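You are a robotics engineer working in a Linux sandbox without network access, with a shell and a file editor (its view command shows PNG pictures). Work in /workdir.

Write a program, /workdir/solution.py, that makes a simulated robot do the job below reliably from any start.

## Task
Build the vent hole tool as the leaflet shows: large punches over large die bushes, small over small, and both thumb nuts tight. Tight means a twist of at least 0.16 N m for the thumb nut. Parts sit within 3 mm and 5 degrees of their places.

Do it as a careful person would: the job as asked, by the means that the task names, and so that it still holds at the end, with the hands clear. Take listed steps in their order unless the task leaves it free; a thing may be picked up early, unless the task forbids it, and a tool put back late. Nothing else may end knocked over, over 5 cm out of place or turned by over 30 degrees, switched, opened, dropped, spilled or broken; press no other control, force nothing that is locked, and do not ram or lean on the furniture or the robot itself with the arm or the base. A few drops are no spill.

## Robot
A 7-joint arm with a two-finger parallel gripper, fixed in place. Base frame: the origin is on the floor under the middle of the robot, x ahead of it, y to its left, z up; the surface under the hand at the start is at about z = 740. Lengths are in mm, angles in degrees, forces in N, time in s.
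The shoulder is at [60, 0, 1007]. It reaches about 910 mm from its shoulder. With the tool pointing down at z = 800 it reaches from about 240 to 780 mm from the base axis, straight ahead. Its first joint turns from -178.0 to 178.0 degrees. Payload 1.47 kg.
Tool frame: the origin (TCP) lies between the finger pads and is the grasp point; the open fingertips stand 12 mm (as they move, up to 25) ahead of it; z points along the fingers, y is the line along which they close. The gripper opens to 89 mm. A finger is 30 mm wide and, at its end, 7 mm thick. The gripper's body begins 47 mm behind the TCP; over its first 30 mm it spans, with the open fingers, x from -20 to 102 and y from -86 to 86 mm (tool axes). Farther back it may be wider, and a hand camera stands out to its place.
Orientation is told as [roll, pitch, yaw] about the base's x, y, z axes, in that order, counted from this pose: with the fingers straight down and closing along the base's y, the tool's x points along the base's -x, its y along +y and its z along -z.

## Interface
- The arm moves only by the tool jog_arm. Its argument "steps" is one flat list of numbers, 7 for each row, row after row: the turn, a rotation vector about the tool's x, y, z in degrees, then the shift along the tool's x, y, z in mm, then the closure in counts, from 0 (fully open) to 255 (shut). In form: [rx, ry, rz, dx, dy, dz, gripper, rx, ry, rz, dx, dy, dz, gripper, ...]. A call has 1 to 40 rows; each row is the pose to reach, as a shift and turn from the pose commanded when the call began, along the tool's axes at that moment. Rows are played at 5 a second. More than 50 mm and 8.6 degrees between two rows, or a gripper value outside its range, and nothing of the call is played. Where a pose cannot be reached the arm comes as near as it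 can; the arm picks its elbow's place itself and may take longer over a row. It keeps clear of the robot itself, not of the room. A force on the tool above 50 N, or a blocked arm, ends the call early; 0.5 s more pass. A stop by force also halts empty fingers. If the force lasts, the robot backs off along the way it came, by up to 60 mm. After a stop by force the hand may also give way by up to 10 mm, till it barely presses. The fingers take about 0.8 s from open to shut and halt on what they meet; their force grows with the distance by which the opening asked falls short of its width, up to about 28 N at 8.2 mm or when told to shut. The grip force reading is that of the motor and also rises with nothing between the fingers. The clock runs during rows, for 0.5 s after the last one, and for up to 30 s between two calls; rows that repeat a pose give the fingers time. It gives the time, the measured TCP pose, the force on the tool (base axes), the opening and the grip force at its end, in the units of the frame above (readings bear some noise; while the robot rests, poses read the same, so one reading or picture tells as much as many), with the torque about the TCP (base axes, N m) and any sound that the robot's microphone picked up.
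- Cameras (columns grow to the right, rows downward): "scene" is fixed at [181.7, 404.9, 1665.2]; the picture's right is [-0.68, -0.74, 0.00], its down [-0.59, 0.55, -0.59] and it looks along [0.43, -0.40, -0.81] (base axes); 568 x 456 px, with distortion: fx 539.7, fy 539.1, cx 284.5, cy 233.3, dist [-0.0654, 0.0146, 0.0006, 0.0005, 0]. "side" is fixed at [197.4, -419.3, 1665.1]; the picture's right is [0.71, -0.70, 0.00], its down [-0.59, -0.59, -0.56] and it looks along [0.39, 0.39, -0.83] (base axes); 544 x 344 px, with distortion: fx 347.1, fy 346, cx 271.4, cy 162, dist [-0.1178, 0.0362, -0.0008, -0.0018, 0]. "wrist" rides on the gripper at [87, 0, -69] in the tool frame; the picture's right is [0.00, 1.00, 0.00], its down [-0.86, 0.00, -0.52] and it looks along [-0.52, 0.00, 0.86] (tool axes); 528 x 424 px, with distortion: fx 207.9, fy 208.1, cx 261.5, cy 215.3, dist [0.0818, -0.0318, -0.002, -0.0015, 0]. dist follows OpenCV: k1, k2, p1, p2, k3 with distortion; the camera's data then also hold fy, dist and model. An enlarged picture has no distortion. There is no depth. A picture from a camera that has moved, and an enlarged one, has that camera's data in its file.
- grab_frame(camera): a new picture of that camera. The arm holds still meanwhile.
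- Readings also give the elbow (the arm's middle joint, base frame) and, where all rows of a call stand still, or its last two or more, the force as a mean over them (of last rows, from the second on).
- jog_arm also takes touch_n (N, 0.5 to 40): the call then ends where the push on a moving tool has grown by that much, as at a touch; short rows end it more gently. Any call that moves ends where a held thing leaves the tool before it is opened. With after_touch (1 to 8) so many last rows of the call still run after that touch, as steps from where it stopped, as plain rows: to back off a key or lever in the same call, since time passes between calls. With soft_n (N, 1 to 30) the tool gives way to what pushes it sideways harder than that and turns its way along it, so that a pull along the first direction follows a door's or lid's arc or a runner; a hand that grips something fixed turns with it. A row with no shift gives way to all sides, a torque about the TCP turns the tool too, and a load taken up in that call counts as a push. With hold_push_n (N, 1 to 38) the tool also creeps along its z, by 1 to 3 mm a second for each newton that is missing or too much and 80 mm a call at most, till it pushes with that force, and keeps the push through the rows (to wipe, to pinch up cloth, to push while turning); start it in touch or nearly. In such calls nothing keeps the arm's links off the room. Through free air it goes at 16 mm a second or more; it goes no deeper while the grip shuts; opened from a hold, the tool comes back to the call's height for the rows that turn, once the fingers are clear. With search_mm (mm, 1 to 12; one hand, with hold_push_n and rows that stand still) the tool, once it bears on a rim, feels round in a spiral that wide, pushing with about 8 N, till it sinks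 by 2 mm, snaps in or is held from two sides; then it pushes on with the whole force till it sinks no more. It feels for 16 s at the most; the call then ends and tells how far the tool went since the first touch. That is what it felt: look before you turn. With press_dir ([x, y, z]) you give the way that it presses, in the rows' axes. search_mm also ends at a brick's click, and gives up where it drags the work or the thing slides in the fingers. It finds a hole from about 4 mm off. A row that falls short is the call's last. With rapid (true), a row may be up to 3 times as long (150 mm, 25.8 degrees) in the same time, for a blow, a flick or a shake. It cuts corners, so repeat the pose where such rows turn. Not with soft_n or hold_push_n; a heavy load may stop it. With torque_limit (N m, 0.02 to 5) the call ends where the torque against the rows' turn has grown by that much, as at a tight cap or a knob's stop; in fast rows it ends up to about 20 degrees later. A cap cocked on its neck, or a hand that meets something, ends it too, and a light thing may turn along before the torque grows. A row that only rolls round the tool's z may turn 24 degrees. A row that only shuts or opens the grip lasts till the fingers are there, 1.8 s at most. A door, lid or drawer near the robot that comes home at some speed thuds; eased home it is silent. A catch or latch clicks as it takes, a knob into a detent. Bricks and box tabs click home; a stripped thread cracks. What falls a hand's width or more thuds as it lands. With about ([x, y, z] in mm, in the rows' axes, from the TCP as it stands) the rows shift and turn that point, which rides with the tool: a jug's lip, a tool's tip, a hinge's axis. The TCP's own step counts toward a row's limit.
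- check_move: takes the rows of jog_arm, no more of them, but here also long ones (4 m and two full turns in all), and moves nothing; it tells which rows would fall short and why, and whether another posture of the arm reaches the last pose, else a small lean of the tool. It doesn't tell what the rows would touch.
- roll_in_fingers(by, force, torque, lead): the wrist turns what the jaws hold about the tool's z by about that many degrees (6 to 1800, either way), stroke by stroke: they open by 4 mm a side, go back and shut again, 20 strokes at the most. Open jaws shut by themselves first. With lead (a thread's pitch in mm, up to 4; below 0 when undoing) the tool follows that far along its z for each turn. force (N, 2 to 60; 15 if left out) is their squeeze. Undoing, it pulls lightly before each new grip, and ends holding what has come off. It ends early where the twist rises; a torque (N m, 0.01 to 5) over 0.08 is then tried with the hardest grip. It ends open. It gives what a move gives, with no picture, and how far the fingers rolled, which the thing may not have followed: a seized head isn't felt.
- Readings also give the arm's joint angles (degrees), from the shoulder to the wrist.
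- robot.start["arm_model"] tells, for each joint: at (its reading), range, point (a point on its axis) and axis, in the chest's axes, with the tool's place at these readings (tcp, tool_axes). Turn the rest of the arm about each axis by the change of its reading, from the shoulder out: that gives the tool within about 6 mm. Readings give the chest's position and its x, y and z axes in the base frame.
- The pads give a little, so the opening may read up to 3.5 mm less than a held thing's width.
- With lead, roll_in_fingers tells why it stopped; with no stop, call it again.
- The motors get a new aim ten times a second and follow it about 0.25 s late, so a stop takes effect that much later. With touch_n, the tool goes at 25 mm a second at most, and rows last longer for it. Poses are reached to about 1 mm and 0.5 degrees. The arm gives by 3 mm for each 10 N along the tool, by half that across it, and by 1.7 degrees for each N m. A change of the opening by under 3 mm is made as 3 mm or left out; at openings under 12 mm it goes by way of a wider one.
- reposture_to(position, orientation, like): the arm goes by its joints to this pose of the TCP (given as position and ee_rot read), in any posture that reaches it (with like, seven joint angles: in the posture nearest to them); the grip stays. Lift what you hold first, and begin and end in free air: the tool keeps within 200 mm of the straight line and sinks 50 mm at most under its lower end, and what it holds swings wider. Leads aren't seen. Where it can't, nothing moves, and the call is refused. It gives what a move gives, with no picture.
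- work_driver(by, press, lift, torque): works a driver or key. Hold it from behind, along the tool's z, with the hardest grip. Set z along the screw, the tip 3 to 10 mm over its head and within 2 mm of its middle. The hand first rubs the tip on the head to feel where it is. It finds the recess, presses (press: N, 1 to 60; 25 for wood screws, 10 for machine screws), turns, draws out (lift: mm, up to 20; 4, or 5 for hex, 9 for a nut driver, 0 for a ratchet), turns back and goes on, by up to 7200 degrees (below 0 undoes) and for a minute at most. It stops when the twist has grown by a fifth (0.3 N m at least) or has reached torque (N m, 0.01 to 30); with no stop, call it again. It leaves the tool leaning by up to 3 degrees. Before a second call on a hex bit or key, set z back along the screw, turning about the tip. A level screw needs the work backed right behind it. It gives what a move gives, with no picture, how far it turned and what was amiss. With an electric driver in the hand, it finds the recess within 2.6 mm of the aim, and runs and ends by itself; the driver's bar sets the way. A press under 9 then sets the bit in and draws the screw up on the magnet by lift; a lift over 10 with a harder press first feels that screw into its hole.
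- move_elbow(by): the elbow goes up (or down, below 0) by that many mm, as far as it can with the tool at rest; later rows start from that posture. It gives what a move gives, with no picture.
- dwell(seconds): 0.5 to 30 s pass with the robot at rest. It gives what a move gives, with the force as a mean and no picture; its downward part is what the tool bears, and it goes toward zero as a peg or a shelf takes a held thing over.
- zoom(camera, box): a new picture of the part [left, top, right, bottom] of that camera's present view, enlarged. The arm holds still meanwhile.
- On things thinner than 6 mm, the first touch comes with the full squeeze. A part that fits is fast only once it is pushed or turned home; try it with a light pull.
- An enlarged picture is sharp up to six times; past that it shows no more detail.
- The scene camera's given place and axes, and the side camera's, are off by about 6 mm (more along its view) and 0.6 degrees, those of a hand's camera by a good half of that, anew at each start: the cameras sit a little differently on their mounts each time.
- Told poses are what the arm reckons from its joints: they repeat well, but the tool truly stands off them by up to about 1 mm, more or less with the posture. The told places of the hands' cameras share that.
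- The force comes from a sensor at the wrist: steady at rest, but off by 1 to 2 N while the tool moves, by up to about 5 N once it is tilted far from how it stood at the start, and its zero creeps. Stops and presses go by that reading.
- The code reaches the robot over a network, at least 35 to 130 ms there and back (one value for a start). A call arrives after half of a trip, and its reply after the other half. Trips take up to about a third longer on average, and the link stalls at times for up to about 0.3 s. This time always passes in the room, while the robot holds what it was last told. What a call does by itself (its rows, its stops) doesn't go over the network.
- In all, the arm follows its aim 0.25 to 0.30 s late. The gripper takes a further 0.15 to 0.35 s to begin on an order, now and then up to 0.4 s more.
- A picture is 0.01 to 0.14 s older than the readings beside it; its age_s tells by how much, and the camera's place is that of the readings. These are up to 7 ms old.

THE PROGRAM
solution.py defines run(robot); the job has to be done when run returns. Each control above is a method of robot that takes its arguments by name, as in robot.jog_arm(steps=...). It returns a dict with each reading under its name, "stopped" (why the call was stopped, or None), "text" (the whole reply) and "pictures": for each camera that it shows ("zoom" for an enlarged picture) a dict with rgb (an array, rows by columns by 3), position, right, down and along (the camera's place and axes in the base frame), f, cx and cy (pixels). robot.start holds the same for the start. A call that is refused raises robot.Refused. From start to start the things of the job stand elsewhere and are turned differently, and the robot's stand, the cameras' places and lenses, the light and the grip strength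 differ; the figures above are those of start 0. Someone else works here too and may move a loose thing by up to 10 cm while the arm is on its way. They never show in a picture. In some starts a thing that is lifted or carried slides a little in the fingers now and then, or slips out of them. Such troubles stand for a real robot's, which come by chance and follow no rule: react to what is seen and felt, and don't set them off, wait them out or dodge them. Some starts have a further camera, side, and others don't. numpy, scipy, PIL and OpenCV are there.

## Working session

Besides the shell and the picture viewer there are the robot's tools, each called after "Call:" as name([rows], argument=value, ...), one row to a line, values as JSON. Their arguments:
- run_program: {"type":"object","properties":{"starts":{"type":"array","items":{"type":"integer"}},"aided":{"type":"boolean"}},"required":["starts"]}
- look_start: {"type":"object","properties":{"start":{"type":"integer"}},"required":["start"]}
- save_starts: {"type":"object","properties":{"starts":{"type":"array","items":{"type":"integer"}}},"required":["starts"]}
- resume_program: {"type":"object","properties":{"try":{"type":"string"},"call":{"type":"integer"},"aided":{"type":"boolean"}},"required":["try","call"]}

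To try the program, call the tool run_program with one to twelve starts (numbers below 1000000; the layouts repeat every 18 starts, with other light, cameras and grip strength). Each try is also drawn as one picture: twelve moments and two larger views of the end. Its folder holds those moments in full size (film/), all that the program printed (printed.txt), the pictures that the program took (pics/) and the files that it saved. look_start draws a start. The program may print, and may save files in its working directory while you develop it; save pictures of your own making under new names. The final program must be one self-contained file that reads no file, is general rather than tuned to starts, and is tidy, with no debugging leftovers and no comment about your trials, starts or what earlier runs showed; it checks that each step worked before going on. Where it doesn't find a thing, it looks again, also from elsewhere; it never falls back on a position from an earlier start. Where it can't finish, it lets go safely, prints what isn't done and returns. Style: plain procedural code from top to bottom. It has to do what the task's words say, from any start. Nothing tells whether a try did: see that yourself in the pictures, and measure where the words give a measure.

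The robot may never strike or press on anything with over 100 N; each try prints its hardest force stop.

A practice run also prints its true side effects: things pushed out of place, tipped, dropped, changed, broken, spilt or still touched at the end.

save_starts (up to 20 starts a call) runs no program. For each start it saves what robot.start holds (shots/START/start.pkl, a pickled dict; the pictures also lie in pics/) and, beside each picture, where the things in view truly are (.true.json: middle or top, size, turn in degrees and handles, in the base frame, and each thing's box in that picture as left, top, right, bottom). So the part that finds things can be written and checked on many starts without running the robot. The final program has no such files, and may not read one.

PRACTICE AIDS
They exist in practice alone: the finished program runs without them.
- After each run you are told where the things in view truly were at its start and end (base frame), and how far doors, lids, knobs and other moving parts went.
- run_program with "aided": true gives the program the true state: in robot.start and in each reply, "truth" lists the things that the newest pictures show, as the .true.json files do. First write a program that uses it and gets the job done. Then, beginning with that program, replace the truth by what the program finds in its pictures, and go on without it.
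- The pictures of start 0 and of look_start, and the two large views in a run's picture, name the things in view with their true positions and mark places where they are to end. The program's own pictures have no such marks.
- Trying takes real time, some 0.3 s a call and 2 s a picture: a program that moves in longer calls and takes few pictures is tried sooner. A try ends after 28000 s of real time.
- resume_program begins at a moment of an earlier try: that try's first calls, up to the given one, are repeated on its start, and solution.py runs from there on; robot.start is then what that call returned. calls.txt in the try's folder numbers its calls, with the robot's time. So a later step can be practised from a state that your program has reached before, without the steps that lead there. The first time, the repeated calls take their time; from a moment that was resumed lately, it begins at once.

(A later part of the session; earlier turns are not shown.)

```bash
cd /workdir; cat src/40_find.py src/50_world.py
```

```text
# ---------------------------------------------------------------- finding the things

def region_about(p, half, cell):
    return np.array([p[0] - half, p[1] - half]), (int(2 * half / cell),) * 2, cell


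def whole_table(cell):
    return np.array([200.0, -700.0]), (int(780 / cell), int(1560 / cell)), cell


def cells_of(region, z):
    corner, shape, cell = region
    return np.dstack(np.meshgrid(*(corner[k] + cell * np.arange(shape[k]) for k in (0, 1)), z, indexing="ij"))


def colour_seen(views, points):
    """Redness and yellowness of a patch, relative to the table's colour; glare is discounted."""
    tints = []
    for view in views:
        uv = project(view, points)
        seen = sample(open_area(view), uv) > 0.99
        if seen.mean() > 0.5:
            if "table" not in view:
                pixels = smooth(view)[::6, ::6][open_area(view)[::6, ::6] > 0]
                plain = pixels[np.ptp(pixels, axis=1) < 0.35 * pixels.max(1)]
                view["table"] = np.median(plain if len(plain) > 50 else pixels, axis=0) + 4.0
            r, g, b = (np.median(sample(smooth(view), uv[seen]), axis=0) + 4.0) / view["table"]
            tints.append((np.log(r / g), np.log(g / b)))
    return max(tints, key=lambda tint: np.hypot(*tint)) if tints else None


def table_hue(views, base):
    points = spot(base) + ring(0.0, 170.0, 0.0)[0]
    pixels = [sample(smooth(view), uv)[sample(open_area(view), uv) > 0.99] for view in views for uv in [project(view, points)]]
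    return np.median(hue_of(np.vstack(pixels)), axis=0)


def colour_of(views, thing):
    origin, axes = pose_of(thing)
    if thing["kind"] not in ROUND:
        points = segment((-70, 13, height_of(thing)), (70, 13, height_of(thing)), 5.0)[0]
    elif 30.0 < thing["pitch"] < 150.0:
        shape = ROUND[thing["kind"]]
        points = np.vstack([segment((-0.8 * shape["r"], side * shape["r"], neck_of(thing["kind"]) + 1),
                                    (-0.8 * shape["r"], side * shape["r"], shape["h"] - 1), 1.0)[0] for side in (-0.5, 0.0, 0.5)])
    else:
        shape = ROUND[thing["kind"]]
        points = ring(0.0, (shape["r"] + shape["bore"]) / 2, shape["h"])[0]
    tint = colour_seen(views, origin + points @ axes.T)
    thing["tint"] = tint  #DBG
    if tint is None:
        return None
    redness, yellowness = tint
    if yellowness < -0.2 and redness < -0.15:
        return "blue"
    if redness > 0.3 and redness > 1.3 * yellowness:
        return "red"
    return "yellow" if yellowness > 0.25 else "grey"


def find_oblong(views, kind, region, others=()):
    """The best place of the base, the rack or a bar in a region, or None."""
    corner, shape, cell = region
    field = plane_mean(views, TABLE + OBLONG[kind]["h"], region, edge_field)
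    points, tangents = oblong_top(kind)
    guesses = []
    for yaw in np.arange(0.0, 180.0, 3.0):
        score = plane_match(field, points @ yawed(yaw).T, tangents @ yawed(yaw).T, cell)
        guesses += [(value, *(corner + cell * np.array([i, j])), yaw) for i, j, value in peaks(score, 3, int(40 / cell))]
    found = []
    for _, x, y, yaw in sorted(guesses, reverse=True):
        p = np.array([x, y, TABLE + 5])
        if len(found) < 6 and distance_from(others, p) > 10 and all(np.hypot(x - t["x"], y - t["y"]) > 12 for t in found):
            shown = views_of(views, p + 70 * heading(yaw)) + views_of(views, p - 70 * heading(yaw))
            shown = [view for view in views if any(view is other for other in shown)]
            found += [refine(shown, new_thing(kind, x, y, yaw + turn), (5.0, 2.5, 1.2)) for turn in (0, 180)]
    if kind == "striker bar":
        found = [thing for thing in found if colour_of(views, thing) == "blue"]
    best = max(found, key=lambda thing: thing["support"], default=None)
    dbg("oblong", kind, [(round(t["x"]), round(t["y"]), round(t["yaw"]), round(float(t["support"]), 2)) for t in found])  #DBG
    return best if best and best["support"] > (0.25 if kind == "base" else 0.4) else None


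def find_leaflet(views, others):
    corner, _, cell = region = whole_table(3.0)
    field = plane_mean(views, TABLE + 2.0, region, edge_field)
    points, tangents = segment((-LEAFLET_WIDTH / 2, 0, 0), (LEAFLET_WIDTH / 2, 0, 0), 3.0)
    guesses = []
    for yaw in np.arange(30.0, 170.0, 1.0):
        score = plane_match(field, points @ yawed(yaw).T, tangents @ yawed(yaw).T, cell)
        score[:int((600 - corner[0]) / cell)] = 0
        guesses += [(value, *(corner + cell * np.array([i, j])), yaw) for i, j, value in peaks(score, 3, 3)]
    points, tangents = leaflet_outline()
    tried = []
    for _, x, y, yaw in sorted(guesses, reverse=True)[:40]:
        origins = np.array([x, y, TABLE]) + np.outer(np.arange(-120.0, 121.0, 1.5), heading(yaw))
        placed, along = origins[:, None] + points @ yawed(yaw).T, tangents @ yawed(yaw).T
        match, seen = np.sum([edge_match(view, *project_edges(view, placed, along)) for view in views], axis=0)
        score = (match / np.maximum(seen, 1.0)).mean(1)
        tried.append((score.max(), *origins[score.argmax(), :2], yaw))
    found = [refine(views, new_thing("leaflet", x, y, yaw), (3.0, 1.5)) for _, x, y, yaw in sorted(tried, reverse=True)[:4]]
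    dbg("leaflet", [(round(t["x"]), round(t["y"]), round(t["yaw"]), round(float(t["support"]), 2)) for t in found], np.array(sorted(tried, reverse=True)[:4])[:, 0])  #DBG
    found = [thing for thing in found if thing["support"] > 0.3 and distance_from(others, spot(thing)) > 20]
    return max(found, key=lambda thing: thing["support"], default=None)


def hidden_by(things, eye, p):
    return distance_from(things, p + np.outer(np.arange(4.0, 300.0, 3.0), (eye - p) / np.linalg.norm(eye - p))).min() < 0


def top_circles(kind):
    part = ROUND[kind]
    return joined([ring(0.0, part["r"] - 0.3, 0.0, 60)] + ([ring(0.0, part["bore"], 0.0, 40)] if part["bore"] else []))


def find_standing(views, others):
    """The round parts that stand on the table clear of the other things, the surest first."""
    corner, _, cell = region = whole_table(1.0)
    fields = {h: plane_mean(views, TABLE + h, region, edge_field) for h in {part["h"] for part in ROUND.values()}}
    fitted = []
    for kind, part in ROUND.items():
        for i, j, value in peaks(plane_match(fields[part["h"]], *top_circles(kind), cell), 40, 8):
            thing = new_thing(kind, *(corner + cell * np.array([i, j])))
            if (value > 0.22 and 200 < radius(spot(thing)) < 920
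                    and distance_from(others, spot(thing) + 2 * UP) > 0.7 * part.get("shank", part["r"])):
                shown = [v for v in views_of(views, top_of(thing)) if not hidden_by(others, camera_of(v)[0], top_of(thing))]
                if shown and colour_of(shown, thing) == part["colour"]:
                    fitted.append(refine(shown, thing, (1.2, 0.6)))
    found = []
    for thing in sorted(fitted, key=lambda thing: -thing["support"]):
        shown = views_of(views, top_of(thing))
        taken = [other for other in found if np.hypot(thing["x"] - other["x"], thing["y"] - other["y"]) < 15
                 or np.mean([apart_in(view, thing, other) < 7 for view in shown] or [1]) > 0.4]
        if thing["support"] > 0.36 and not taken:
            found.append(thing)
        for other in taken or [thing]:
            other["kinds"].setdefault(thing["kind"], thing["support"])
    return found


def outline_from_above(thing, lines=()):
    """A round part's edges, and any further lines on it, as they show from high above its middle."""
    origin, axes = pose_of(thing)
    points, tangents = joined([round_outline(thing["kind"], (1e4 * UP - origin) @ axes), *lines])
    tangents = (tangents @ axes.T)[:, :2]
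    return origin + points @ axes.T, tangents / np.linalg.norm(tangents, axis=1, keepdims=True)


def has_room(thing, others):
    """Whether a part could be there: its head isn't inside another part, and its highest edge stands clear."""
    kind, (origin, axes) = thing["kind"], pose_of(thing)
    rims = origin + np.vstack([ring(0.0, ROUND[kind]["r"], z)[0] for z in (neck_of(kind), ROUND[kind]["h"])]) @ axes.T
    return (thing["z"] > TABLE - 3.0 and distance_from([other for other in others if other["kind"] in ROUND], rims.mean(0)) > 2.5
            and distance_from(others, rims[rims[:, 2] > rims[:, 2].max() - 3.0]).mean() > 2.5)


def find_anyhow(views, kind, centre, others):
    """The likeliest places near a point of a part that may rest at any height and lean any way.

    The first picture looks straight down and gives the guesses; the others bear them out.
    """
    _, _, cell = region = region_about(centre, 135.0, 1.0)
    attitudes = [new_thing(kind, 0.0, 0.0, yaw, pitch) for pitch in np.arange(0.0, 181.0 if neck_of(kind) else 91.0, 18.0)
                 for yaw in np.linspace(0.0, 360.0, 1 + int(ROUND[kind]["h"] * np.sin(np.radians(pitch))), endpoint=False)]
    patterns, guesses = [outline_from_above(attitude) for attitude in attitudes], []
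    for z in TABLE + np.array([10.0, 32.0, 55.0, 80.0, 105.0]):
        cells = cells_of(region, z)
        field = plane_mean(views[:1], z, region, edge_field)
        scores = np.array([plane_match(field, *pattern, cell) for pattern in patterns])
        possible = (z < TABLE + 20.0) | (distance_from(others, cells - 12.0 * UP) < 20.0)
        for i, j, _ in peaks(scores.max(0) * possible, 12, 6):
            sight = Rotation.align_vectors([camera_of(views[0])[0] - cells[i, j]], [UP])[0]
            guesses.append(part_about(kind, cells[i, j], sight.apply(pose_of(attitudes[scores[:, i, j].argmax()])[1][:, 2])))
    fitted = [refine_freely(views, refine_freely(views, guess, (9.0, 2.0)), (2.0, 1.2, 0.7))
              for guess in guesses if colour_of(views[:1], guess) == ROUND[kind]["colour"]]
    found = []
    for thing in sorted(fitted, key=lambda thing: -thing["support"]):
        if thing["support"] > 0.35 and has_room(thing, others + found):
            found.append(thing)
    dbg("anyhow", len(guesses), [brief(t) for t in found[:4]])  #DBG
    return found


def lying_pattern(kind, yaw, cell):
    """A lying part from above: its edges, with lines along its shaded side, and a filter for the area it covers."""
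    shape, neck = ROUND[kind], neck_of(kind)
    r, low, high = (shape["shank"], 0.0, neck) if "punch" in kind else (shape["r"], neck, shape["h"])
    lines = [segment((-r, side * r, low + 2), (-r, side * r, high - 2), 1.5) for side in (-0.5, -0.2, 0.2, 0.5)]
    steps = cell * np.arange(-int(27 / cell), int(27 / cell) + 1)
    along, across, _ = (np.dstack(np.meshgrid(steps, steps, 0.0, indexing="ij")) @ yawed(yaw)).transpose(2, 0, 1)
    half_width = np.where(along + shape["h"] / 2 < neck, shape.get("shank", 0.0), shape["r"])
    outside = np.maximum(np.abs(across) - half_width, np.abs(along) - shape["h"] / 2)
    area, rim = np.clip(-outside, 0.0, 3.0), np.clip(2.5 - np.abs(outside - 2.5), 0.0, 1.0)
    return (*outline_from_above(new_thing(kind, 0.0, 0.0, yaw, lying_pitch(kind)), lines),
            np.float32(area / area.sum() - rim / rim.sum()))


def find_lying(views, kind, region, others, count):
    """The likeliest places in a region of a part that lies on its side on the table."""
    _, shape, cell = region
    cells, z = cells_of(region, TABLE + 3.0), TABLE + ROUND[kind]["r"]
    field, cover = plane_mean(views, z, region, edge_field), plane_mean(views, z, region, off_table)[..., 0]
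    best, best_yaw = np.zeros(shape), np.zeros(shape)
    for yaw in np.arange(0.0, 360.0 if neck_of(kind) else 180.0, 4.0 if cell < 1.0 else 12.0):
        points, tangents, area = lying_pattern(kind, yaw, cell)
        score = 0.5 * plane_match(field, points, tangents, cell) + 0.5 * cv2.filter2D(cover, -1, area)
        best_yaw[score > best], best = yaw, np.maximum(best, score)
    found = [dict(new_thing(kind, *cells[i, j, :2], best_yaw[i, j], lying_pitch(kind)), support=value)
             for i, j, value in peaks(best * (distance_from(others, cells) > 3.0), count, int(15 / cell))]
    return [thing for thing in found if thing["support"] > 0.25 and 250.0 < radius(spot(thing)) < 920.0
            and colour_of(views, thing) == ROUND[kind]["colour"]]


def apart_in(view, thing, other):
    """How far (mm) the top of one part lies from the axis of another, as a picture shows them."""
    line = project(view, spot(other) + np.outer(np.linspace(0, height_of(other), 6), UP))
    scale = view["f"] / np.linalg.norm(camera_of(view)[0] - top_of(thing))
    return np.linalg.norm(line - project(view, top_of(thing)), axis=1).min() / scale


# ---------------------------------------------------------------- learning the table

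def survey(robot):
    """Pictures of the whole table from a row of places high above it, other ones each time."""
    arm["tag"] = "survey"  #DBG
    shift = (0.0, 7.0, -7.0, 3.0, -11.0)[world["surveys"] % 5]
    world["surveys"] += 1
    angles = np.array([-40.0, -20.0, 0.0, 20.0, 40.0, 58.0]) + shift
    views = []
    for angle in angles if bearing(arm["aim"][0]) < 10 else angles[::-1]:
        travel(robot, polar(570.0 - 3.0 * abs(shift), angle, 1065.0), angle, 21.0)
        if arm["grip"] > 0:
            set_gap(robot, FULL_GAP)
        for reach, side in ((470.0, 0.0), (790.0, -120.0), (790.0, 120.0)):
            views.append(take_view(robot, polar(reach, angle, TABLE) + side * heading(angle + 90), 2.1))
    return views


def calibrate(robot, base, far_views):
    """Measures how the camera sits on the hand from several looks at the base, and with it the base's place.

    The survey's pictures, taken far apart, tell a turn of the camera from a turn of the base.
    """
    arm["tag"] = "calib"  #DBG
    middle = top_of(base) + 20 * UP
    out = bearing(middle)
    along = out + (base["yaw"] - out) % 180.0
    views = []
    for yaw, tilt, distance in ((along - 180, 0, None), (along - 180, 27, 300), (out, 31, 340), (out, 5, 260),
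                                (along, 27, 300), (along, 0, None)):
        p = pose_to_view(middle, yaw, tilt, distance) if distance else at_height(middle, 900.0)
        if reachable(p, yaw, tilt):
            travel(robot, p, yaw, tilt)
            views.append(take_view(robot, middle + (0 if distance else 25) * heading(yaw), 2.3 if distance else 1.9))
    refine(views, base, (14.0, 6.0, 2.5), calibrate=True)
    views += [view for view in far_views if any(views_of([view], top_of(base) + x * heading(along)) for x in (-50.0, 50.0))]
    refine(views, base, (6.0, 3.0, 1.5, 1.5, 0.8, 0.5), calibrate=True)
    dbg("base", brief(base), arm["mount"])  #DBG
    base["z"] = TABLE
    return base["support"] > 0.45


def view_from_above(robot, thing, tilt_wanted=25.0, turn_wanted=0.0):
    """An enlarged picture of a thing from a quarter of a metre away."""
    target, out = top_of(thing), bearing(spot(thing))
    solids = solids_near(target)
    ways = [(tilt, turn) for tilt in np.arange(9.0, 58.0, 8.0) for turn in np.arange(-90.0, 91.0, 22.5)]
    ways.sort(key=lambda way: abs(way[0] - tilt_wanted) + 0.1 * abs(way[1] - turn_wanted))
    for tilt, turn in ways:
        p = pose_to_view(target, out + turn, tilt, 250.0)
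        if reachable(p, out + turn, tilt) and clearance(hand_points(89), p, tool_axes(out + turn, tilt), solids, 20.0) >= 20.0:
            travel(robot, p, out + turn, tilt)
            break
    return take_view(robot, target, 2.0 if thing["kind"] not in ROUND else 4.5 if is_lying(thing) else 6.0)


def look_closely(robot, thing):
    """Looks at a loose part from above and fits its kind and place. False if it isn't there."""
    arm["tag"] = "look " + thing["kind"]  #DBG
    kind, view = thing["kind"], view_from_above(robot, thing, 31.0 if is_lying(thing) else 25.0)
    alike = [other for other in ROUND if kind in ROUND and ROUND[other]["colour"] == ROUND[kind]["colour"]]
    if is_stray(thing):
        views = [view] + [view_from_above(robot, thing, 9.0, turn) for turn in (-67.5, 67.5)]
        rivals = [settle(views, part_about(other, middle_of(thing), pose_of(thing)[1][:, 2])) for other in alike]
    elif is_lying(thing):
        rivals = [rival for other in alike for rival in find_lying([view], other, region_about(spot(thing), 40.0, 0.5), world["fixed"], 3)
                  if np.linalg.norm(spot(rival) - spot(thing)) < 20.0] or [dict(thing, support=0.0)]
    elif kind in OBLONG:
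        rivals = [refine([view], dict(thing, yaw=thing["yaw"] + turn), (8.0, 3.0, 1.5, 0.8, 0.5)) for turn in (0.0, 180.0)]
    elif thing["pitch"] and kind != "thumb nut":
        rivals = [refine([view], dict(thing), (12.0, 1.5, 0.8, 0.5))]
    else:
        rivals = [refine([view], dict(thing, kind=other, pitch=0.0), (12.0, 1.5, 0.8, 0.5)) for other in alike]
    best = max(rivals, key=lambda rival: rival["support"] + thing["kinds"].get(rival["kind"], 0.25))
    if best["kind"] == "thumb nut" and not best["pitch"] and not is_stray(best):
        collar = ring(0.0, ROUND["thumb nut"]["shank"], ROUND["thumb nut"]["h"])
        dbg(" collar %.2f" % support([view], lambda eye: collar, *pose_of(best)))  #DBG
        best["pitch"] = 180.0 * (support([view], lambda eye: collar, *pose_of(best)) > 0.25)
    dbg(" look", brief(thing), "->", [brief(t) for t in sorted(rivals, key=lambda t: (t is not best, -t["support"]))[:2]])  #DBG
    thing.update(best, kinds={best["kind"]: best["support"]})
    return thing["support"] > 0.48 and (not is_stray(thing) or has_room(thing, [other for other in all_things() if other is not thing]))


def is_seated(robot, seat, turns=(None, -45.0, 45.0)):
    """Looks at a seat from where the hand is and, if that leaves doubt, from farther off."""
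    arm["tag"] = "seated " + seat["kind"]  #DBG
    for turn in turns:
        view = view_of_part(robot, seat["kind"], *pose_of(seat)) if turn is None else view_from_above(robot, seat, 9.0, turn)
        seen = refine([view], dict(seat), (6.0, 1.0, 0.5))
        dbg(" seated", turn, spot(seen) - spot(seat), "s%.2f" % seen["support"])  #DBG
        if seen["support"] > 0.35 and np.linalg.norm(spot(seen) - spot(seat)) < 2.0:
            return True
    return False


def is_short(kind):
    return sum(thing["kind"] == kind for thing in all_things()) < (2 if kind in ROUND else 1)


def note_found(thing):
    """Notes a part among the loose ones, unless it has dropped right onto a seat of its own."""
    seats = [seat for seat in world["seats"] if seat["kind"] == thing["kind"] != "thumb nut" and seat not in world["built"]
             and not thing["pitch"] and np.linalg.norm(spot(seat) - spot(thing)) < 2.2]
    world["built" if seats else "loose"].append(seats[0] if seats else thing)


def seek_on_table(robot, kind, views, doubtful):
    """Looks closely at the likeliest places of a part that isn't plainly standing on the table, until it is found."""
    places = [dict(thing) for thing in doubtful if kind in thing["kinds"]] + find_lying(views, kind, whole_table(1.5), all_things(), 12)

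    def promise(thing):
        in_vain = sum(np.linalg.norm(spot(thing) - place) < 10.0 for place in world["empty"])
        far = min([np.linalg.norm((spot(thing) - place)[:2]) for place in world["falls"]] or [0.0])
        return thing["support"] + 0.1 * (not thing["pitch"]) - 0.15 * in_vain - 0.0004 * far

    dbg("seek", kind, [brief(t)[len(t["kind"]):] for t in sorted(places, key=promise)[::-1][:4]])  #DBG
    for thing in sorted(places, key=promise)[::-1][:5]:
        if is_short(kind) and distance_from(all_things(), spot(thing) + 2 * UP) > 3.0:
            if look_closely(robot, thing):
                note_found(thing)
            else:
                world["empty"].append(spot(thing))


def seek_near(robot, centre):
    """Looks from three sides at the things near a point, for missing parts that rest on or against them."""
    arm["tag"] = "near"  #DBG
    area = new_thing("base", *centre[:2])
    views = [view_from_above(robot, area, tilt, turn) for tilt, turn in ((33.0, 0.0), (9.0, -67.5), (9.0, 67.5))]
    for kind in filter(is_short, ROUND):
        for thing in find_anyhow(views, kind, centre, all_things())[:2]:
            if is_short(kind) and look_closely(robot, thing):
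                note_found(thing)


def places_to_search():
    """Where a missing part may be: where one fell last, on the work, or on one of the other large things."""
    places = world["falls"][-1:]
    for thing in all_things():
        if thing["kind"] in OBLONG and all(np.linalg.norm((spot(thing) - place)[:2]) > 30.0 for place in places):
            places.append(spot(thing))
    return places


def check_work(robot):
    """After a fall, sleeves may have been knocked off the work, and a bar may have dropped into place."""
    for seat in world["seats"]:
        covered = distance_from(world["built"], top_of(seat) + 3.0 * UP) < 0
        if "sleeve" in seat["kind"] and seat in world["built"] and not covered and not is_seated(robot, seat, (-45.0, 45.0)):
            world["built"].remove(seat)
        if seat["kind"] in OBLONG and is_short(seat["kind"]) and is_seated(robot, seat, (-45.0, 45.0)):
            world["built"].append(seat)


def take_stock(robot, views):
    """Finds the rack, the leaflet and all loose parts in the pictures of a survey, and looks for those that it misses."""
    world["fixed"], world["loose"] = [world["base"]], []
    for kind in ("rack", "punch guide", "striker bar"):
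        thing = is_short(kind) and find_oblong(views, kind, whole_table(3.0), all_things())
        world["fixed" if kind == "rack" else "loose"] += [thing] if thing else []
    world["leaflet"] = world["leaflet"] or find_leaflet(views, all_things())
    world["fixed"] += [world["leaflet"]] if world["leaflet"] else []
    standing = find_standing(views, all_things())
    world["loose"] += [thing for thing in standing if thing["support"] > 0.55]
    doubtful = [thing for thing in standing if thing["support"] <= 0.55]
    if world["falls"]:
        check_work(robot)
    for kind in filter(is_short, ROUND):
        seek_on_table(robot, kind, views, doubtful)
    for centre in places_to_search():
        if any(is_short(kind) for kind in ROUND):
            seek_near(robot, centre)
    world["loose"] += [thing for thing in doubtful if distance_from(all_things(), spot(thing) + 2 * UP) > 8.0]
    world["known"] = True
    dbg("stock", [brief(t) for t in world["fixed"] + world["loose"]])  #DBG


def learn_table(robot):
    """Finds the base, measures the camera's mount on it and takes stock. False if the base isn't found."""
    for _ in range(3):
        views = survey(robot)
        base = find_oblong(views, "base", whole_table(3.0))
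        if base:
            world["fixed"] = [thing for thing in (base, find_leaflet(views, [base])) if thing]
            if calibrate(robot, base, views):
                world["base"], world["hue"] = base, table_hue(views, base)
                take_stock(robot, views)
                return True
            arm["mount"] = np.zeros(6)
    return False


def brief(t): return "%s %.1f,%.1f,%.1f y%.1f%s s%.2f" % (t["kind"], t["x"], t["y"], t["z"], t["yaw"], " P%.0f" % t["pitch"] if t["pitch"] else "", t["support"])  #DBG
```

```bash
cd /workdir; cat src/60_hand.py src/70_pick.py
```

```text
# ---------------------------------------------------------------- room for the hand

def box_points(low, high, spacing):
    lines = [np.linspace(a, b, int(np.ceil((b - a) / spacing)) + 1) for a, b in zip(low, high)]
    grid = np.array(np.meshgrid(*lines)).reshape(3, -1).T
    return grid[(grid == low).any(1) | (grid == high).any(1)]


@lru_cache(maxsize=None)
def hand_points(gap):
    """Points on the hand's surface, in the tool frame."""
    return np.vstack([box_points(low, high, 3.0 if high[2] > 0 else 7.0 if high[2] > -70 else 14.0)
                      for low, high in hand_boxes(gap)])


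@lru_cache(maxsize=None)
def grip_points(span):
    """The hand shut on something so wide, and opened just clear of it."""
    return np.vstack([hand_points(span + SPARE), hand_points(span)])


def held_points():
    """Points on a box around the held part, in the tool frame."""
    if arm["held"] is None:
        return np.zeros((0, 3))
    kind, origin, axes = arm["held"]
    half = solids_of(new_thing(kind, 0, 0))[0][2]
    return origin + (box_points(-half, half, 7.0) + half[2] * UP) @ axes.T


def all_things():
    return world["fixed"] + world["built"] + world["loose"]


def solids_near(p, but=None, within=300.0):
    solids = [solid for thing in all_things() if thing is not but for solid in solids_of(thing)]
    return [solid for solid in solids if distance_to(solid, p) < within]


def clearance(points, p, axes, solids, most=12.0):
    """The least distance of points that ride with the tool from the solids, counted up to most."""
    placed = p + points @ axes.T
    low, high, least = placed.min(0), placed.max(0), most
    for solid in solids:
        origin, turn, half, _ = solid
        extent = np.abs(turn) @ half + most
        if np.all(origin + extent > low) and np.all(origin - extent < high):
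            near = placed[placed[:, 2] < origin[2] + extent[2]]
            near = near[np.all(np.abs(near - origin) < extent, axis=1)]
            if len(near):
                least = min(least, distance_to(solid, near).min())
    return least


def raised(pose, z):
    """The pose lifted to z, and drawn in as far as the arm's reach needs."""
    p, yaw, tilt = pose
    p = at_height(p, max(z, p[2]))
    while stretch(p, tool_axes(yaw, tilt)) > 645.0 and radius(p) > 300.0:
        p = p - 3.0 * heading(bearing(p))
    return p, yaw, tilt


def route(p, yaw, tilt):
    """The rows to a pose, as high above the things as the hand and what it holds need."""
    start, goal = aimed_pose(), (p, yaw, tilt)
    points = np.vstack([hand_points(round(arm["reply"]["finger_gap"])), held_points()])
    solids = solids_near(p, within=2000.0)
    turn, ways = (wrap(start[1] - bearing(start[0])) + wrap(yaw - bearing(p))) / 2, []
    for z in (0.0, 830.0, 865.0, 905.0, 950.0, 1000.0, 1060.0):
        stops = [start] + [raised(start, z)] * int(start[0][2] < z - 3)
        if abs(bearing(p) - bearing(start[0])) > 60.0:
            angle = (bearing(p) + bearing(start[0])) / 2
            stops.append(raised((polar(500.0, angle, (start[0][2] + p[2]) / 2), angle + turn, (start[2] + tilt) / 2), z))
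        stops += [raised(goal, z)] * int(p[2] < z - 3) + [goal]
        shortfall = 0.0
        for q, axes in (pose for a, b in zip(stops, stops[1:]) for pose in path(a, b, 12.0)):
            wanted = min(12.0, 1.0 + 0.15 * min(np.linalg.norm((q - end[0])[:2]) + 2 * abs(wrap(yaw_and_tilt(axes)[0] - end[1]))
                                                for end in (start, goal)))
            shortfall = max(shortfall, wanted - clearance(points, q, axes, solids), stretch(q, axes) - 647.0,
                            200.0 - radius(q - 247.0 * axes[:, 2]))
        ways.append((shortfall, z, stops))
        if shortfall <= 0:
            break
    shortfall, z, stops = min(ways, key=lambda way: way[:2])
    if shortfall > 0: dbg("   travel short", shortfall, z, start, goal)  #DBG
    return [pose for a, b in zip(stops, stops[1:]) for pose in path(a, b)]


def travel(robot, p, yaw, tilt=0.0):
    """Goes to a pose. An arm that has wound itself toward a joint's end is first set straight, high above the table."""
    joints = arm["reply"]["joint angles"]
    wound = arm["held"] is None and (abs(joints[2]) > 75.0 or abs(joints[4]) > 120.0 or joints[5] < 0.0)
    stop = "out of reach" if wound else play(robot, route(p, yaw, tilt))
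    if stop == "out of reach":
        angle = bearing(arm["aim"][0])
        play(robot, route(*raised(aimed_pose(), 950.0)))
        play(robot, route(polar(500.0, angle, 1065.0), angle, 21.0))
        stand_upright(robot, angle)
        dbg(" upright", joints)  #DBG
        stop = play(robot, route(p, yaw, tilt))
    if not stop and not arm["exact"]:
        reposture(robot, p, yaw, tilt, arm["reply"]["joint angles"])
    return stop


# ---------------------------------------------------------------- picking up and setting down

def pose_with_tips_at(point, yaw, tilt, slide, gap):
    """The tool pose that puts the fingertips' edge, slide mm from its middle, at a point."""
    return point - tool_axes(yaw, tilt) @ [slide, 0.0, tip_ahead(gap)], yaw, tilt


def lowest_edge(tilt, slide):
    """The least height of that place on the edge, with the fingers' lower corners clear of the table."""
    return 1.7 + (PAD_HALF + np.sign(tilt) * slide) * abs(np.sin(np.radians(tilt)))


def standing_grasps(thing):
    """Ways to take a thing: (cost, fit for assembly, the edge's place, yaw, tilt, slide)."""
    kind, foot, out = thing["kind"], spot(thing), bearing(spot(thing))
    height, grip = height_of(thing), heights_of(kind)[2]
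    for turn in np.arange(-157.5, 158.0, 7.5):
        for slide in (0.0,) if kind == "thumb nut" else (0.0, -3.0, 3.0, -6.0, 6.0):
            yield 0.4 * abs(slide) + 0.006 * abs(turn), True, foot + grip * UP, out + turn, 0.0, slide
        for tilt in (0.0, 12.0, 24.0, 34.0, 42.0, 50.0) if abs(turn) < 100 else (0.0,):
            for slide in (-13.0, -9.0, -5.0, 0.0, 5.0, 9.0):
                for overlap in {min(most, height - lowest_edge(tilt, slide)) for most in (14.0, 9.0, 5.0)}:
                    off_middle = abs(slide + 0.5 * overlap * np.sin(np.radians(tilt)))
                    if overlap > 4.2 and off_middle < 12.0:
                        yield (6.0 + 0.06 * tilt + 0.15 * off_middle + 0.4 * max(10.0 - overlap, 0) + 0.006 * abs(turn), False,
                               foot + (height - overlap) * UP, out + turn, tilt, slide)


def bar_grasps(thing):
    foot, grip = spot(thing), heights_of(thing["kind"])[2]
    for yaw in (thing["yaw"], thing["yaw"] + 180.0):
        for shift in (0.0, -6.0, 6.0):
            yield 0.2 * abs(shift), True, foot + grip * UP + shift * heading(yaw), yaw, 0.0, 0.0
        for tilt in (0.0, 10.0, 20.0, 30.0, 40.0, 48.0, -10.0, -20.0):
            slide = -np.sign(tilt) * min(0.6 * abs(tilt), 13.0)
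            for shift in (0.0, -8.0, 8.0, -16.0, 16.0):
                yield (6.0 + 0.1 * abs(tilt) + 0.3 * abs(shift), False,
                       foot + lowest_edge(tilt, slide) * UP + shift * heading(yaw), yaw, tilt, slide)


def righting_grasps(thing):
    """With the fingers leaning so far that the wrist can stand a lying part up, or lay an upturned one on its side."""
    kind, middle = thing["kind"], spot(thing)
    r, h, neck = ROUND[kind]["r"], ROUND[kind]["h"], neck_of(kind)
    if not is_lying(thing):
        for turn in np.arange(-157.5, 158.0, 7.5):
            yield 0.006 * abs(turn), False, middle + 1.7 * UP, bearing(middle) + turn, 55.0, -PAD_HALF
        return
    for top in (thing["yaw"],) if neck else (thing["yaw"], thing["yaw"] + 180.0):
        for tilt, yaw in ((55.0, top + 180.0), (-34.0, top)):
            corner = h / 2 - (10.0 if neck else 8.0) + (r - 1.7) / np.tan(np.radians(abs(tilt)))
            yield 1.0 * (tilt < 0), False, middle + corner * heading(top) + 1.7 * UP, yaw, tilt, -np.sign(tilt) * PAD_HALF


def shifting_grasps(thing):
    """Any hold on the widest piece of a part that isn't upright, best across it, to move it to a better place."""
    kind = thing["kind"]
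    head = middle_of(thing) + neck_of(kind) / 2 * pose_of(thing)[1][:, 2]
    for turn in np.arange(0.0, 360.0, 22.5):
        yaw = thing["yaw"] + turn
        spare = span_of(thing, yaw) - min(width_of(kind), ROUND[kind]["h"] if turn % 180.0 == 90.0 else np.inf)
        centre = head if spare < 3.0 and turn % 180.0 != 90.0 else middle_of(thing)
        for tilt, slide in ((0, 0), (0, -8), (0, 8), (0, -13), (0, 13), (15, -10), (-15, 10), (30, -14), (45, -15)):
            for z in {max(centre[2] - deep, TABLE + lowest_edge(tilt, slide)) for deep in (9.0, 6.0, 3.0, 1.0)}:
                yield (6.0 + 0.05 * abs(tilt) + 0.1 * abs(slide) + 0.3 * spare + 0.3 * max(z - centre[2] + 7.0, 0.0),
                       False, at_height(centre, z), yaw, tilt, slide)


def grasps_of(thing):
    if not thing["pitch"]:
        return bar_grasps(thing) if thing["kind"] in OBLONG else standing_grasps(thing)
    return [*shifting_grasps(thing), *(() if is_stray(thing) else righting_grasps(thing))]


def span_of(thing, yaw):
    """How wide a thing is between fingers that come with this yaw."""
    along = abs(pose_of(thing)[1][:, 2] @ heading(yaw + 90.0))
    return round(ROUND.get(thing["kind"], {"h": 0.0})["h"] * along + width_of(thing["kind"]) * np.sqrt(max(1.0 - along ** 2, 0.0)))


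def hover_height(thing, pose):
    p, yaw, tilt = pose
    lowest = (p + hand_points(span_of(thing, yaw)) @ tool_axes(yaw, tilt).T)[:, 2].min()
    return max(top_of(thing)[2] + 12.0 - lowest, 20.0)


def in_sight(thing, pose):
    """Whether the camera sees a part from above this grasp."""
    p, yaw, tilt = pose
    eye = p + hover_height(thing, pose) * UP + tool_axes(yaw, tilt) @ MOUNT_AT
    line = np.linspace(eye, top_of(thing), 40)[:-4]
    return thing["kind"] in OBLONG or thing["pitch"] > 0 or distance_from([other for other in all_things() if other is not thing], line).min() > 5.0


def plan_grasp(thing, least=-np.inf):
    """The best grasp that the arm reaches and the neighbours leave room for: (pose, fit for assembly), or None.

    A grasp scores the room around the hand, up to 6 mm, less its cost; it has to score more than least.
    """
    solids = solids_near(spot(thing), thing)
    best = None
    for cost, final, point, yaw, tilt, slide in sorted(grasps_of(thing), key=lambda option: option[0]):
        if 6.0 - cost <= least:
            break
        pose = pose_with_tips_at(point, yaw, tilt, slide, span_of(thing, yaw))
        if reachable(*pose) and reachable(pose[0] + 40 * UP, yaw, tilt):
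            room = clearance(grip_points(span_of(thing, yaw)), pose[0], tool_axes(yaw, tilt), solids, 6.0)
            if room > 1.5 and room - cost > least:
                score = room - cost - 2.5 * (not in_sight(thing, pose))
                if score > least:
                    best, least = (pose, final and not is_stray(thing)), score
                    arm["why"] = "room %.1f cost %.1f turn %.0f tilt %.0f slide %.0f z %.1f %s" % (room, cost, wrap(yaw - bearing(pose[0])), tilt, slide, point[2] - TABLE, final)  #DBG
    return best


def holding():
    return arm["held"] is not None and not arm["lost"] and arm["reply"]["finger_gap"] > 4.0


def held_pose():
    """Origin and axes of the held part in the base frame."""
    p, axes = told_pose()
    return p + axes @ arm["held"][1], axes @ arm["held"][2]


def held_end_on():
    return abs(arm["held"][2][1, 2]) > 0.7


def held_span():
    return ROUND[arm["held"][0]]["h"] if held_end_on() else width_of(arm["held"][0])


def view_of_part(robot, kind, origin, axes):
    """An enlarged picture of a part that lies in or just under the hand."""
    if kind in ROUND:
        return take_view(robot, origin + ROUND[kind]["h"] / 2 * axes[:, 2], 4.0)
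    return take_view(robot, origin + 55.0 * heading(aimed_pose()[1]), 1.7)


def fit_held(view, reaches, free):
    """The held part's place in the fingers as a picture shows it, how well that is borne out and how far it moved.

    The pads let it shift along the table (0), sink (1) or pitch (2); free names which of these to allow.
    """
    kind, origin, axes = arm["held"]
    p, tool = view["tool"]
    level = tool.T @ heading(yaw_and_tilt(tool)[0])
    pivot = np.array([0.0, 0.0, 20.0])

    def in_hand(values):
        along, up, pitch = np.eye(3)[free].T @ values
        turn = cv2.Rodrigues(np.radians([0.0, pitch, 0.0]))[0]
        return pivot + turn @ (origin - pivot) + along * level + up * tool[2], turn @ axes

    def place(values):
        moved, turned = in_hand(values)
        return p + tool @ moved, tool @ turned

    values = fit_edges([view], outline_of(kind), place, np.zeros(len(free)), reaches)
    return (kind, *in_hand(values)), support([view], outline_of(kind), *place(values)), values


def note_grip(thing):
    """The place in the fingers of a part that they have just shut on, and so centred."""
    at, axes = told_pose()
    kind, (origin, turned) = thing["kind"], pose_of(thing)
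    half = solids_of(thing)[0][2][2]
    middle, (along, _, axis) = axes.T @ (origin + half * turned[:, 2] - at) * [1.0, 0.0, 1.0], turned.T @ axes
    if kind in OBLONG:
        along, axis = along * [1.0, 0.0, 1.0], axis * [1.0, 0.0, 1.0]
    elif abs(axis[1]) > 0.7:
        along, axis = np.array([1.0, 0.0, 0.0]), axis * [0.0, 1.0, 0.0]
    else:
        axis = axis * [1.0, 0.0, 1.0] * (1.0 if neck_of(kind) or axis[2] < 0 else -1.0)
        along = np.cross([0.0, 1.0, 0.0], axis)
    lean = np.column_stack([along, np.cross(axis, along), axis])
    lean /= np.linalg.norm(lean, axis=0)
    arm["held"], arm["lost"] = (kind, middle - half * lean[:, 2], lean), False


def note_fall():
    """A part has left the fingers or isn't on its seat, so the table and the work have to be looked over."""
    dbg(" FALL", told_pose()[0])  #DBG
    world["falls"].append(told_pose()[0])
    arm["held"], world["known"] = None, False


def take_hold(robot, thing, pose):
    """Shuts the fingers on a part. False if it isn't where it was."""
    p, yaw, tilt = pose
    kind, span, above = thing["kind"], span_of(thing, yaw), hover_height(thing, pose)
    set_gap(robot, span + SPARE)
    if travel(robot, p + above * UP, yaw, tilt):
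        return False
    dbg(" grasp", arm["why"])  #DBG
    if in_sight(thing, pose) and not thing["pitch"]:
        arm["tag"] = "hover " + kind  #DBG
        seen = refine([view_of_part(robot, kind, *pose_of(thing))], dict(thing), (6.0, 1.0, 0.5))
        offset = spot(seen) - spot(thing)
        dbg(" hover", offset, "yaw %.1f s%.2f" % (seen["yaw"] - thing["yaw"], seen["support"]))  #DBG
        if seen["support"] < 0.28 or np.linalg.norm(offset) > 3.0:
            return False
        thing.update(x=thing["x"] + 0.6 * offset[0], y=thing["y"] + 0.6 * offset[1])
        p = p + 0.6 * offset
    if move(robot, p + 5.0 * UP, yaw, tilt, 4.5, touch_n=4.0) or lower_to(robot, p[2], 2.5, touch_n=4.0):
        dbg(" touched on the way down", told_pose()[0] - p, arm["reply"]["ft_force"])  #DBG
        if told_pose()[0][2] > p[2] + 2.0:
            rise_by(robot, above)
            return False
    note_grip(thing)
    set_gap(robot, 0.0 if held_end_on() else ROUND.get(kind, {}).get("grip", 0.0))
    least = span if span == width_of(kind) else min(width_of(kind), ROUND[kind]["h"])
    if not least - 3.0 < arm["reply"]["finger_gap"] + 1.2 < span + 3.0:
        dbg(" missed, gap", arm["reply"]["finger_gap"])  #DBG
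        let_go(robot, above)
        return False
    note_grip(thing)
    dbg(" taken gap %.1f force %.1f" % (arm["reply"]["finger_gap"], arm["reply"]["gripper_force"]), "err", told_pose()[0] - p)  #DBG
    if not thing["pitch"]:
        arm["tag"] = "taken " + kind  #DBG
        held, borne_out, values = fit_held(view_of_part(robot, kind, *held_pose()), (1.5, 0.8, 0.4), [0])
        dbg("   in hand", values, "s%.2f" % borne_out)  #DBG
        if borne_out > 0.3:
            arm["held"] = held
    world["loose"] = [other for other in world["loose"] if other is not thing]
    return True


def let_go(robot, rise):
    set_gap(robot, max(held_span(), arm["reply"]["finger_gap"]) + SPARE)
    hold_still(robot, 1)
    arm["held"] = None
    rise_by(robot, rise, 12.0)


def has_slid(robot):
    """Looks at the held part and, if it has slid in the fingers, notes where to."""
    kind = arm["held"][0]
    arm["tag"] = "held " + kind  #DBG
    view = view_of_part(robot, kind, *held_pose())
    sunk = fit_held(view, (8.0, 2.0, 1.0, 0.5), [1])
    pitched = fit_held(view, (8.0, 2.0, 1.0, 0.5, 0.4), [1, 2])
    now, borne_out, values = pitched if pitched[1] > sunk[1] + 0.1 else sunk
    dbg(" held", sunk[2], "s%.2f" % sunk[1], pitched[2], "s%.2f gap %.1f force %.1f" % (pitched[1], arm["reply"]["finger_gap"], arm["reply"]["gripper_force"]))  #DBG
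    if kind == "buffer ring" and 0.0 <= borne_out < 0.15:
        arm["lost"] = True
    if borne_out > 0.3 and np.abs(values).max() > 1.0:
        dbg(" SLID", values)  #DBG
        arm["held"] = now
        return True
    return False


def standing_tilt():
    """The tilt of the hand at which the held part is upright."""
    axes = arm["held"][2]
    return np.degrees(np.arctan2(axes[0, 2], -axes[2, 2]))


def pose_to_stand(foot, yaw):
    """The tool pose in which the held part stands upright with its foot at a point."""
    return foot - tool_axes(yaw, standing_tilt()) @ arm["held"][1], yaw, standing_tilt()


def pose_to_put(place, yaw):
    """The tool pose that stands the held part at a place or, if the wrist can't tilt so far, lays it there.

    Also gives the thing as it will then rest.
    """
    kind, origin, axes = arm["held"]
    tilt = standing_tilt()
    if held_end_on():
        thing, tilt = new_thing(kind, *place[:2], yaw - 90.0 * axes[1, 2], lying_pitch(kind)), 0.0
    elif -39.0 < tilt < 63.0:
        thing = new_thing(kind, *place[:2], yaw + 180.0 * (axes[0, 0] < 0))
    else:
        pitch = lying_pitch(kind) if -39.0 < tilt - np.sign(tilt) * lying_pitch(kind) < 63.0 else 180.0
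        thing, tilt = new_thing(kind, *place[:2], yaw + 180.0 * (tilt < 0), pitch), tilt - np.sign(tilt) * pitch
    p = pose_of(thing)[0] - tool_axes(yaw, tilt) @ origin
    lowest = (p + hand_points(held_span()) @ tool_axes(yaw, tilt).T)[:, 2].min()
    return (p + max(TABLE - lowest, 0.0) * UP, yaw, tilt), thing


def free_place():
    """A new, clear piece of table from which the held part is easily taken again: (place, yaw of the hand)."""
    kind = arm["held"][0]
    seen = cv2.convexHull(np.float32(world["on_table"]))
    places = np.array([polar(r, angle, TABLE) for r in np.arange(330.0, 661.0, 15.0) for angle in np.arange(-60.0, 70.0, 2.0)])
    places = places[[cv2.pointPolygonTest(seen, (float(x), float(y)), True) > -20.0 for x, y, _ in places]]
    away = np.linalg.norm((places - held_pose()[0])[:, :2], axis=1)
    length = np.linspace(-95.0, 95.0, 9) if kind in OBLONG else np.zeros(1)
    options = []
    for turn in (0.0, 30.0, -30.0, 60.0, -60.0, 90.0, -90.0, 135.0, -135.0):
        yaws = np.array([bearing(place) + turn for place in places])
        line = places[:, None] + length[:, None] * np.array([heading(yaw) for yaw in yaws])[:, None]
        room = distance_from(all_things(), line + 3 * UP).min(1) - width_of(kind) / 2
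        options += zip(np.minimum(room, 45.0) - 0.03 * away - 20.0 * (away < 30.0) - 0.02 * abs(turn), places, yaws)
    options.sort(key=lambda option: -option[0])
    points = np.vstack([hand_points(held_span() + SPARE), held_points()])
    for wanted, count in ((8.0, 600), (2.0, len(options))):
        for _, place, yaw in options[:count]:
            (p, _, tilt), thing = pose_to_put(place, yaw)
            if (reachable(p, yaw, tilt) and clearance(points, p, tool_axes(yaw, tilt), solids_near(p)) > wanted
                    and (wanted < 8.0 or plan_grasp(thing, 3.0))):
                return place, yaw
    return options[0][1:]


def lower_onto(robot, place, yaw):
    """Takes the held part to a place on the table. Returns the thing as it rests there, or None if it hasn't arrived."""
    for _ in range(3):
        (p, yaw, tilt), thing = pose_to_put(place, yaw)
        if travel(robot, p + 25.0 * UP, yaw, tilt) or not holding():
            return None
        if not has_slid(robot):
            break
    stop = lower_to(robot, p[2] + 8.0, 6.0, touch_n=4.0) or lower_to(robot, p[2] - 12.0, 1.5, touch_n=3.0)
    dbg(" set down", brief(thing), told_pose()[0] - p, "tilt %.0f" % tilt)  #DBG
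    return thing if holding() and stop != "out of reach" else None


def set_down(robot):
    """Puts the held part on the table, lets go and notes it among the loose things."""
    thing = None
    for _ in range(3):
        if holding() and not thing:
            thing = lower_onto(robot, *free_place())
    let_go(robot, 35.0)
    if thing:
        world["loose"].append(dict(thing, support=1.0, kinds={thing["kind"]: 0.4}))
    else:
        note_fall()


def drag_closer(robot, bar):
    """Hooks the open fingertips behind a bar that lies too far off to be gripped, and draws it in."""
    gap = 55.0
    out = bar["yaw"] + 90.0 + 180.0 * (heading(bar["yaw"] + 90.0) @ heading(bearing(spot(bar))) < 0)
    hand, solids = hand_points(gap), solids_near(spot(bar), bar, 400.0)
    half = solids_of(bar)[0][2]
    body = box_points(-half, half, 7.0) + half[2] * UP
    options = []
    for tilt in (20.0, 28.0, 36.0, 44.0, 52.0):
        behind = half[1] + 8.0 * np.tan(np.radians(tilt))
        for shift in (0.0, -15.0, 15.0, -30.0, 30.0, -45.0, 45.0, -60.0, 60.0):
            corner = spot(bar) + (behind + 5.0) * heading(out) + shift * heading(bar["yaw"]) + 2.5 * UP
            p = pose_with_tips_at(corner, out, tilt, -PAD_HALF, gap)[0]
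            for veer in (0.0, -15.0, 15.0) if reachable(p, out, tilt) and reachable(p + 30 * UP, out, tilt) else ():
                way, far = -heading(out + veer), 0.0
                while (radius(spot(bar) + far * way) > 685.0 and far < (200.0 if abs(shift) < 35.0 else 80.0)
                       and clearance(hand, p + far * way, tool_axes(out, tilt), solids) > 3.0
                       and clearance(body, spot(bar) + (far + 5.0) * way, yawed(bar["yaw"]), solids) > 5.0):
                    far += 5.0
                gain = radius(spot(bar)) - radius(spot(bar) + far * way)
                options.append((gain - 0.2 * tilt - 0.5 * abs(shift) - abs(veer), far, tilt, p, way))
    _, far, tilt, p, way = max(options, key=lambda option: option[0], default=(0, 0, 0, 0, 0))
    dbg(" drag", far, tilt, way)  #DBG
    if far < 15.0 or set_gap(robot, gap) or travel(robot, p + 30.0 * UP, out, tilt):
        return False
    if not lower_to(robot, p[2], 3.0, touch_n=4.0):
        move(robot, p + (far + 5.0) * way, out, tilt, 5.0, touch_n=15.0)
        moved = spot(bar) + max((told_pose()[0] - p) @ way - 5.0, 0.0) * way
        bar.update(x=moved[0], y=moved[1])
        move(robot, aimed_pose()[0] - 3.0 * way, out, tilt)
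    rise_by(robot, 30.0)
    return True
```

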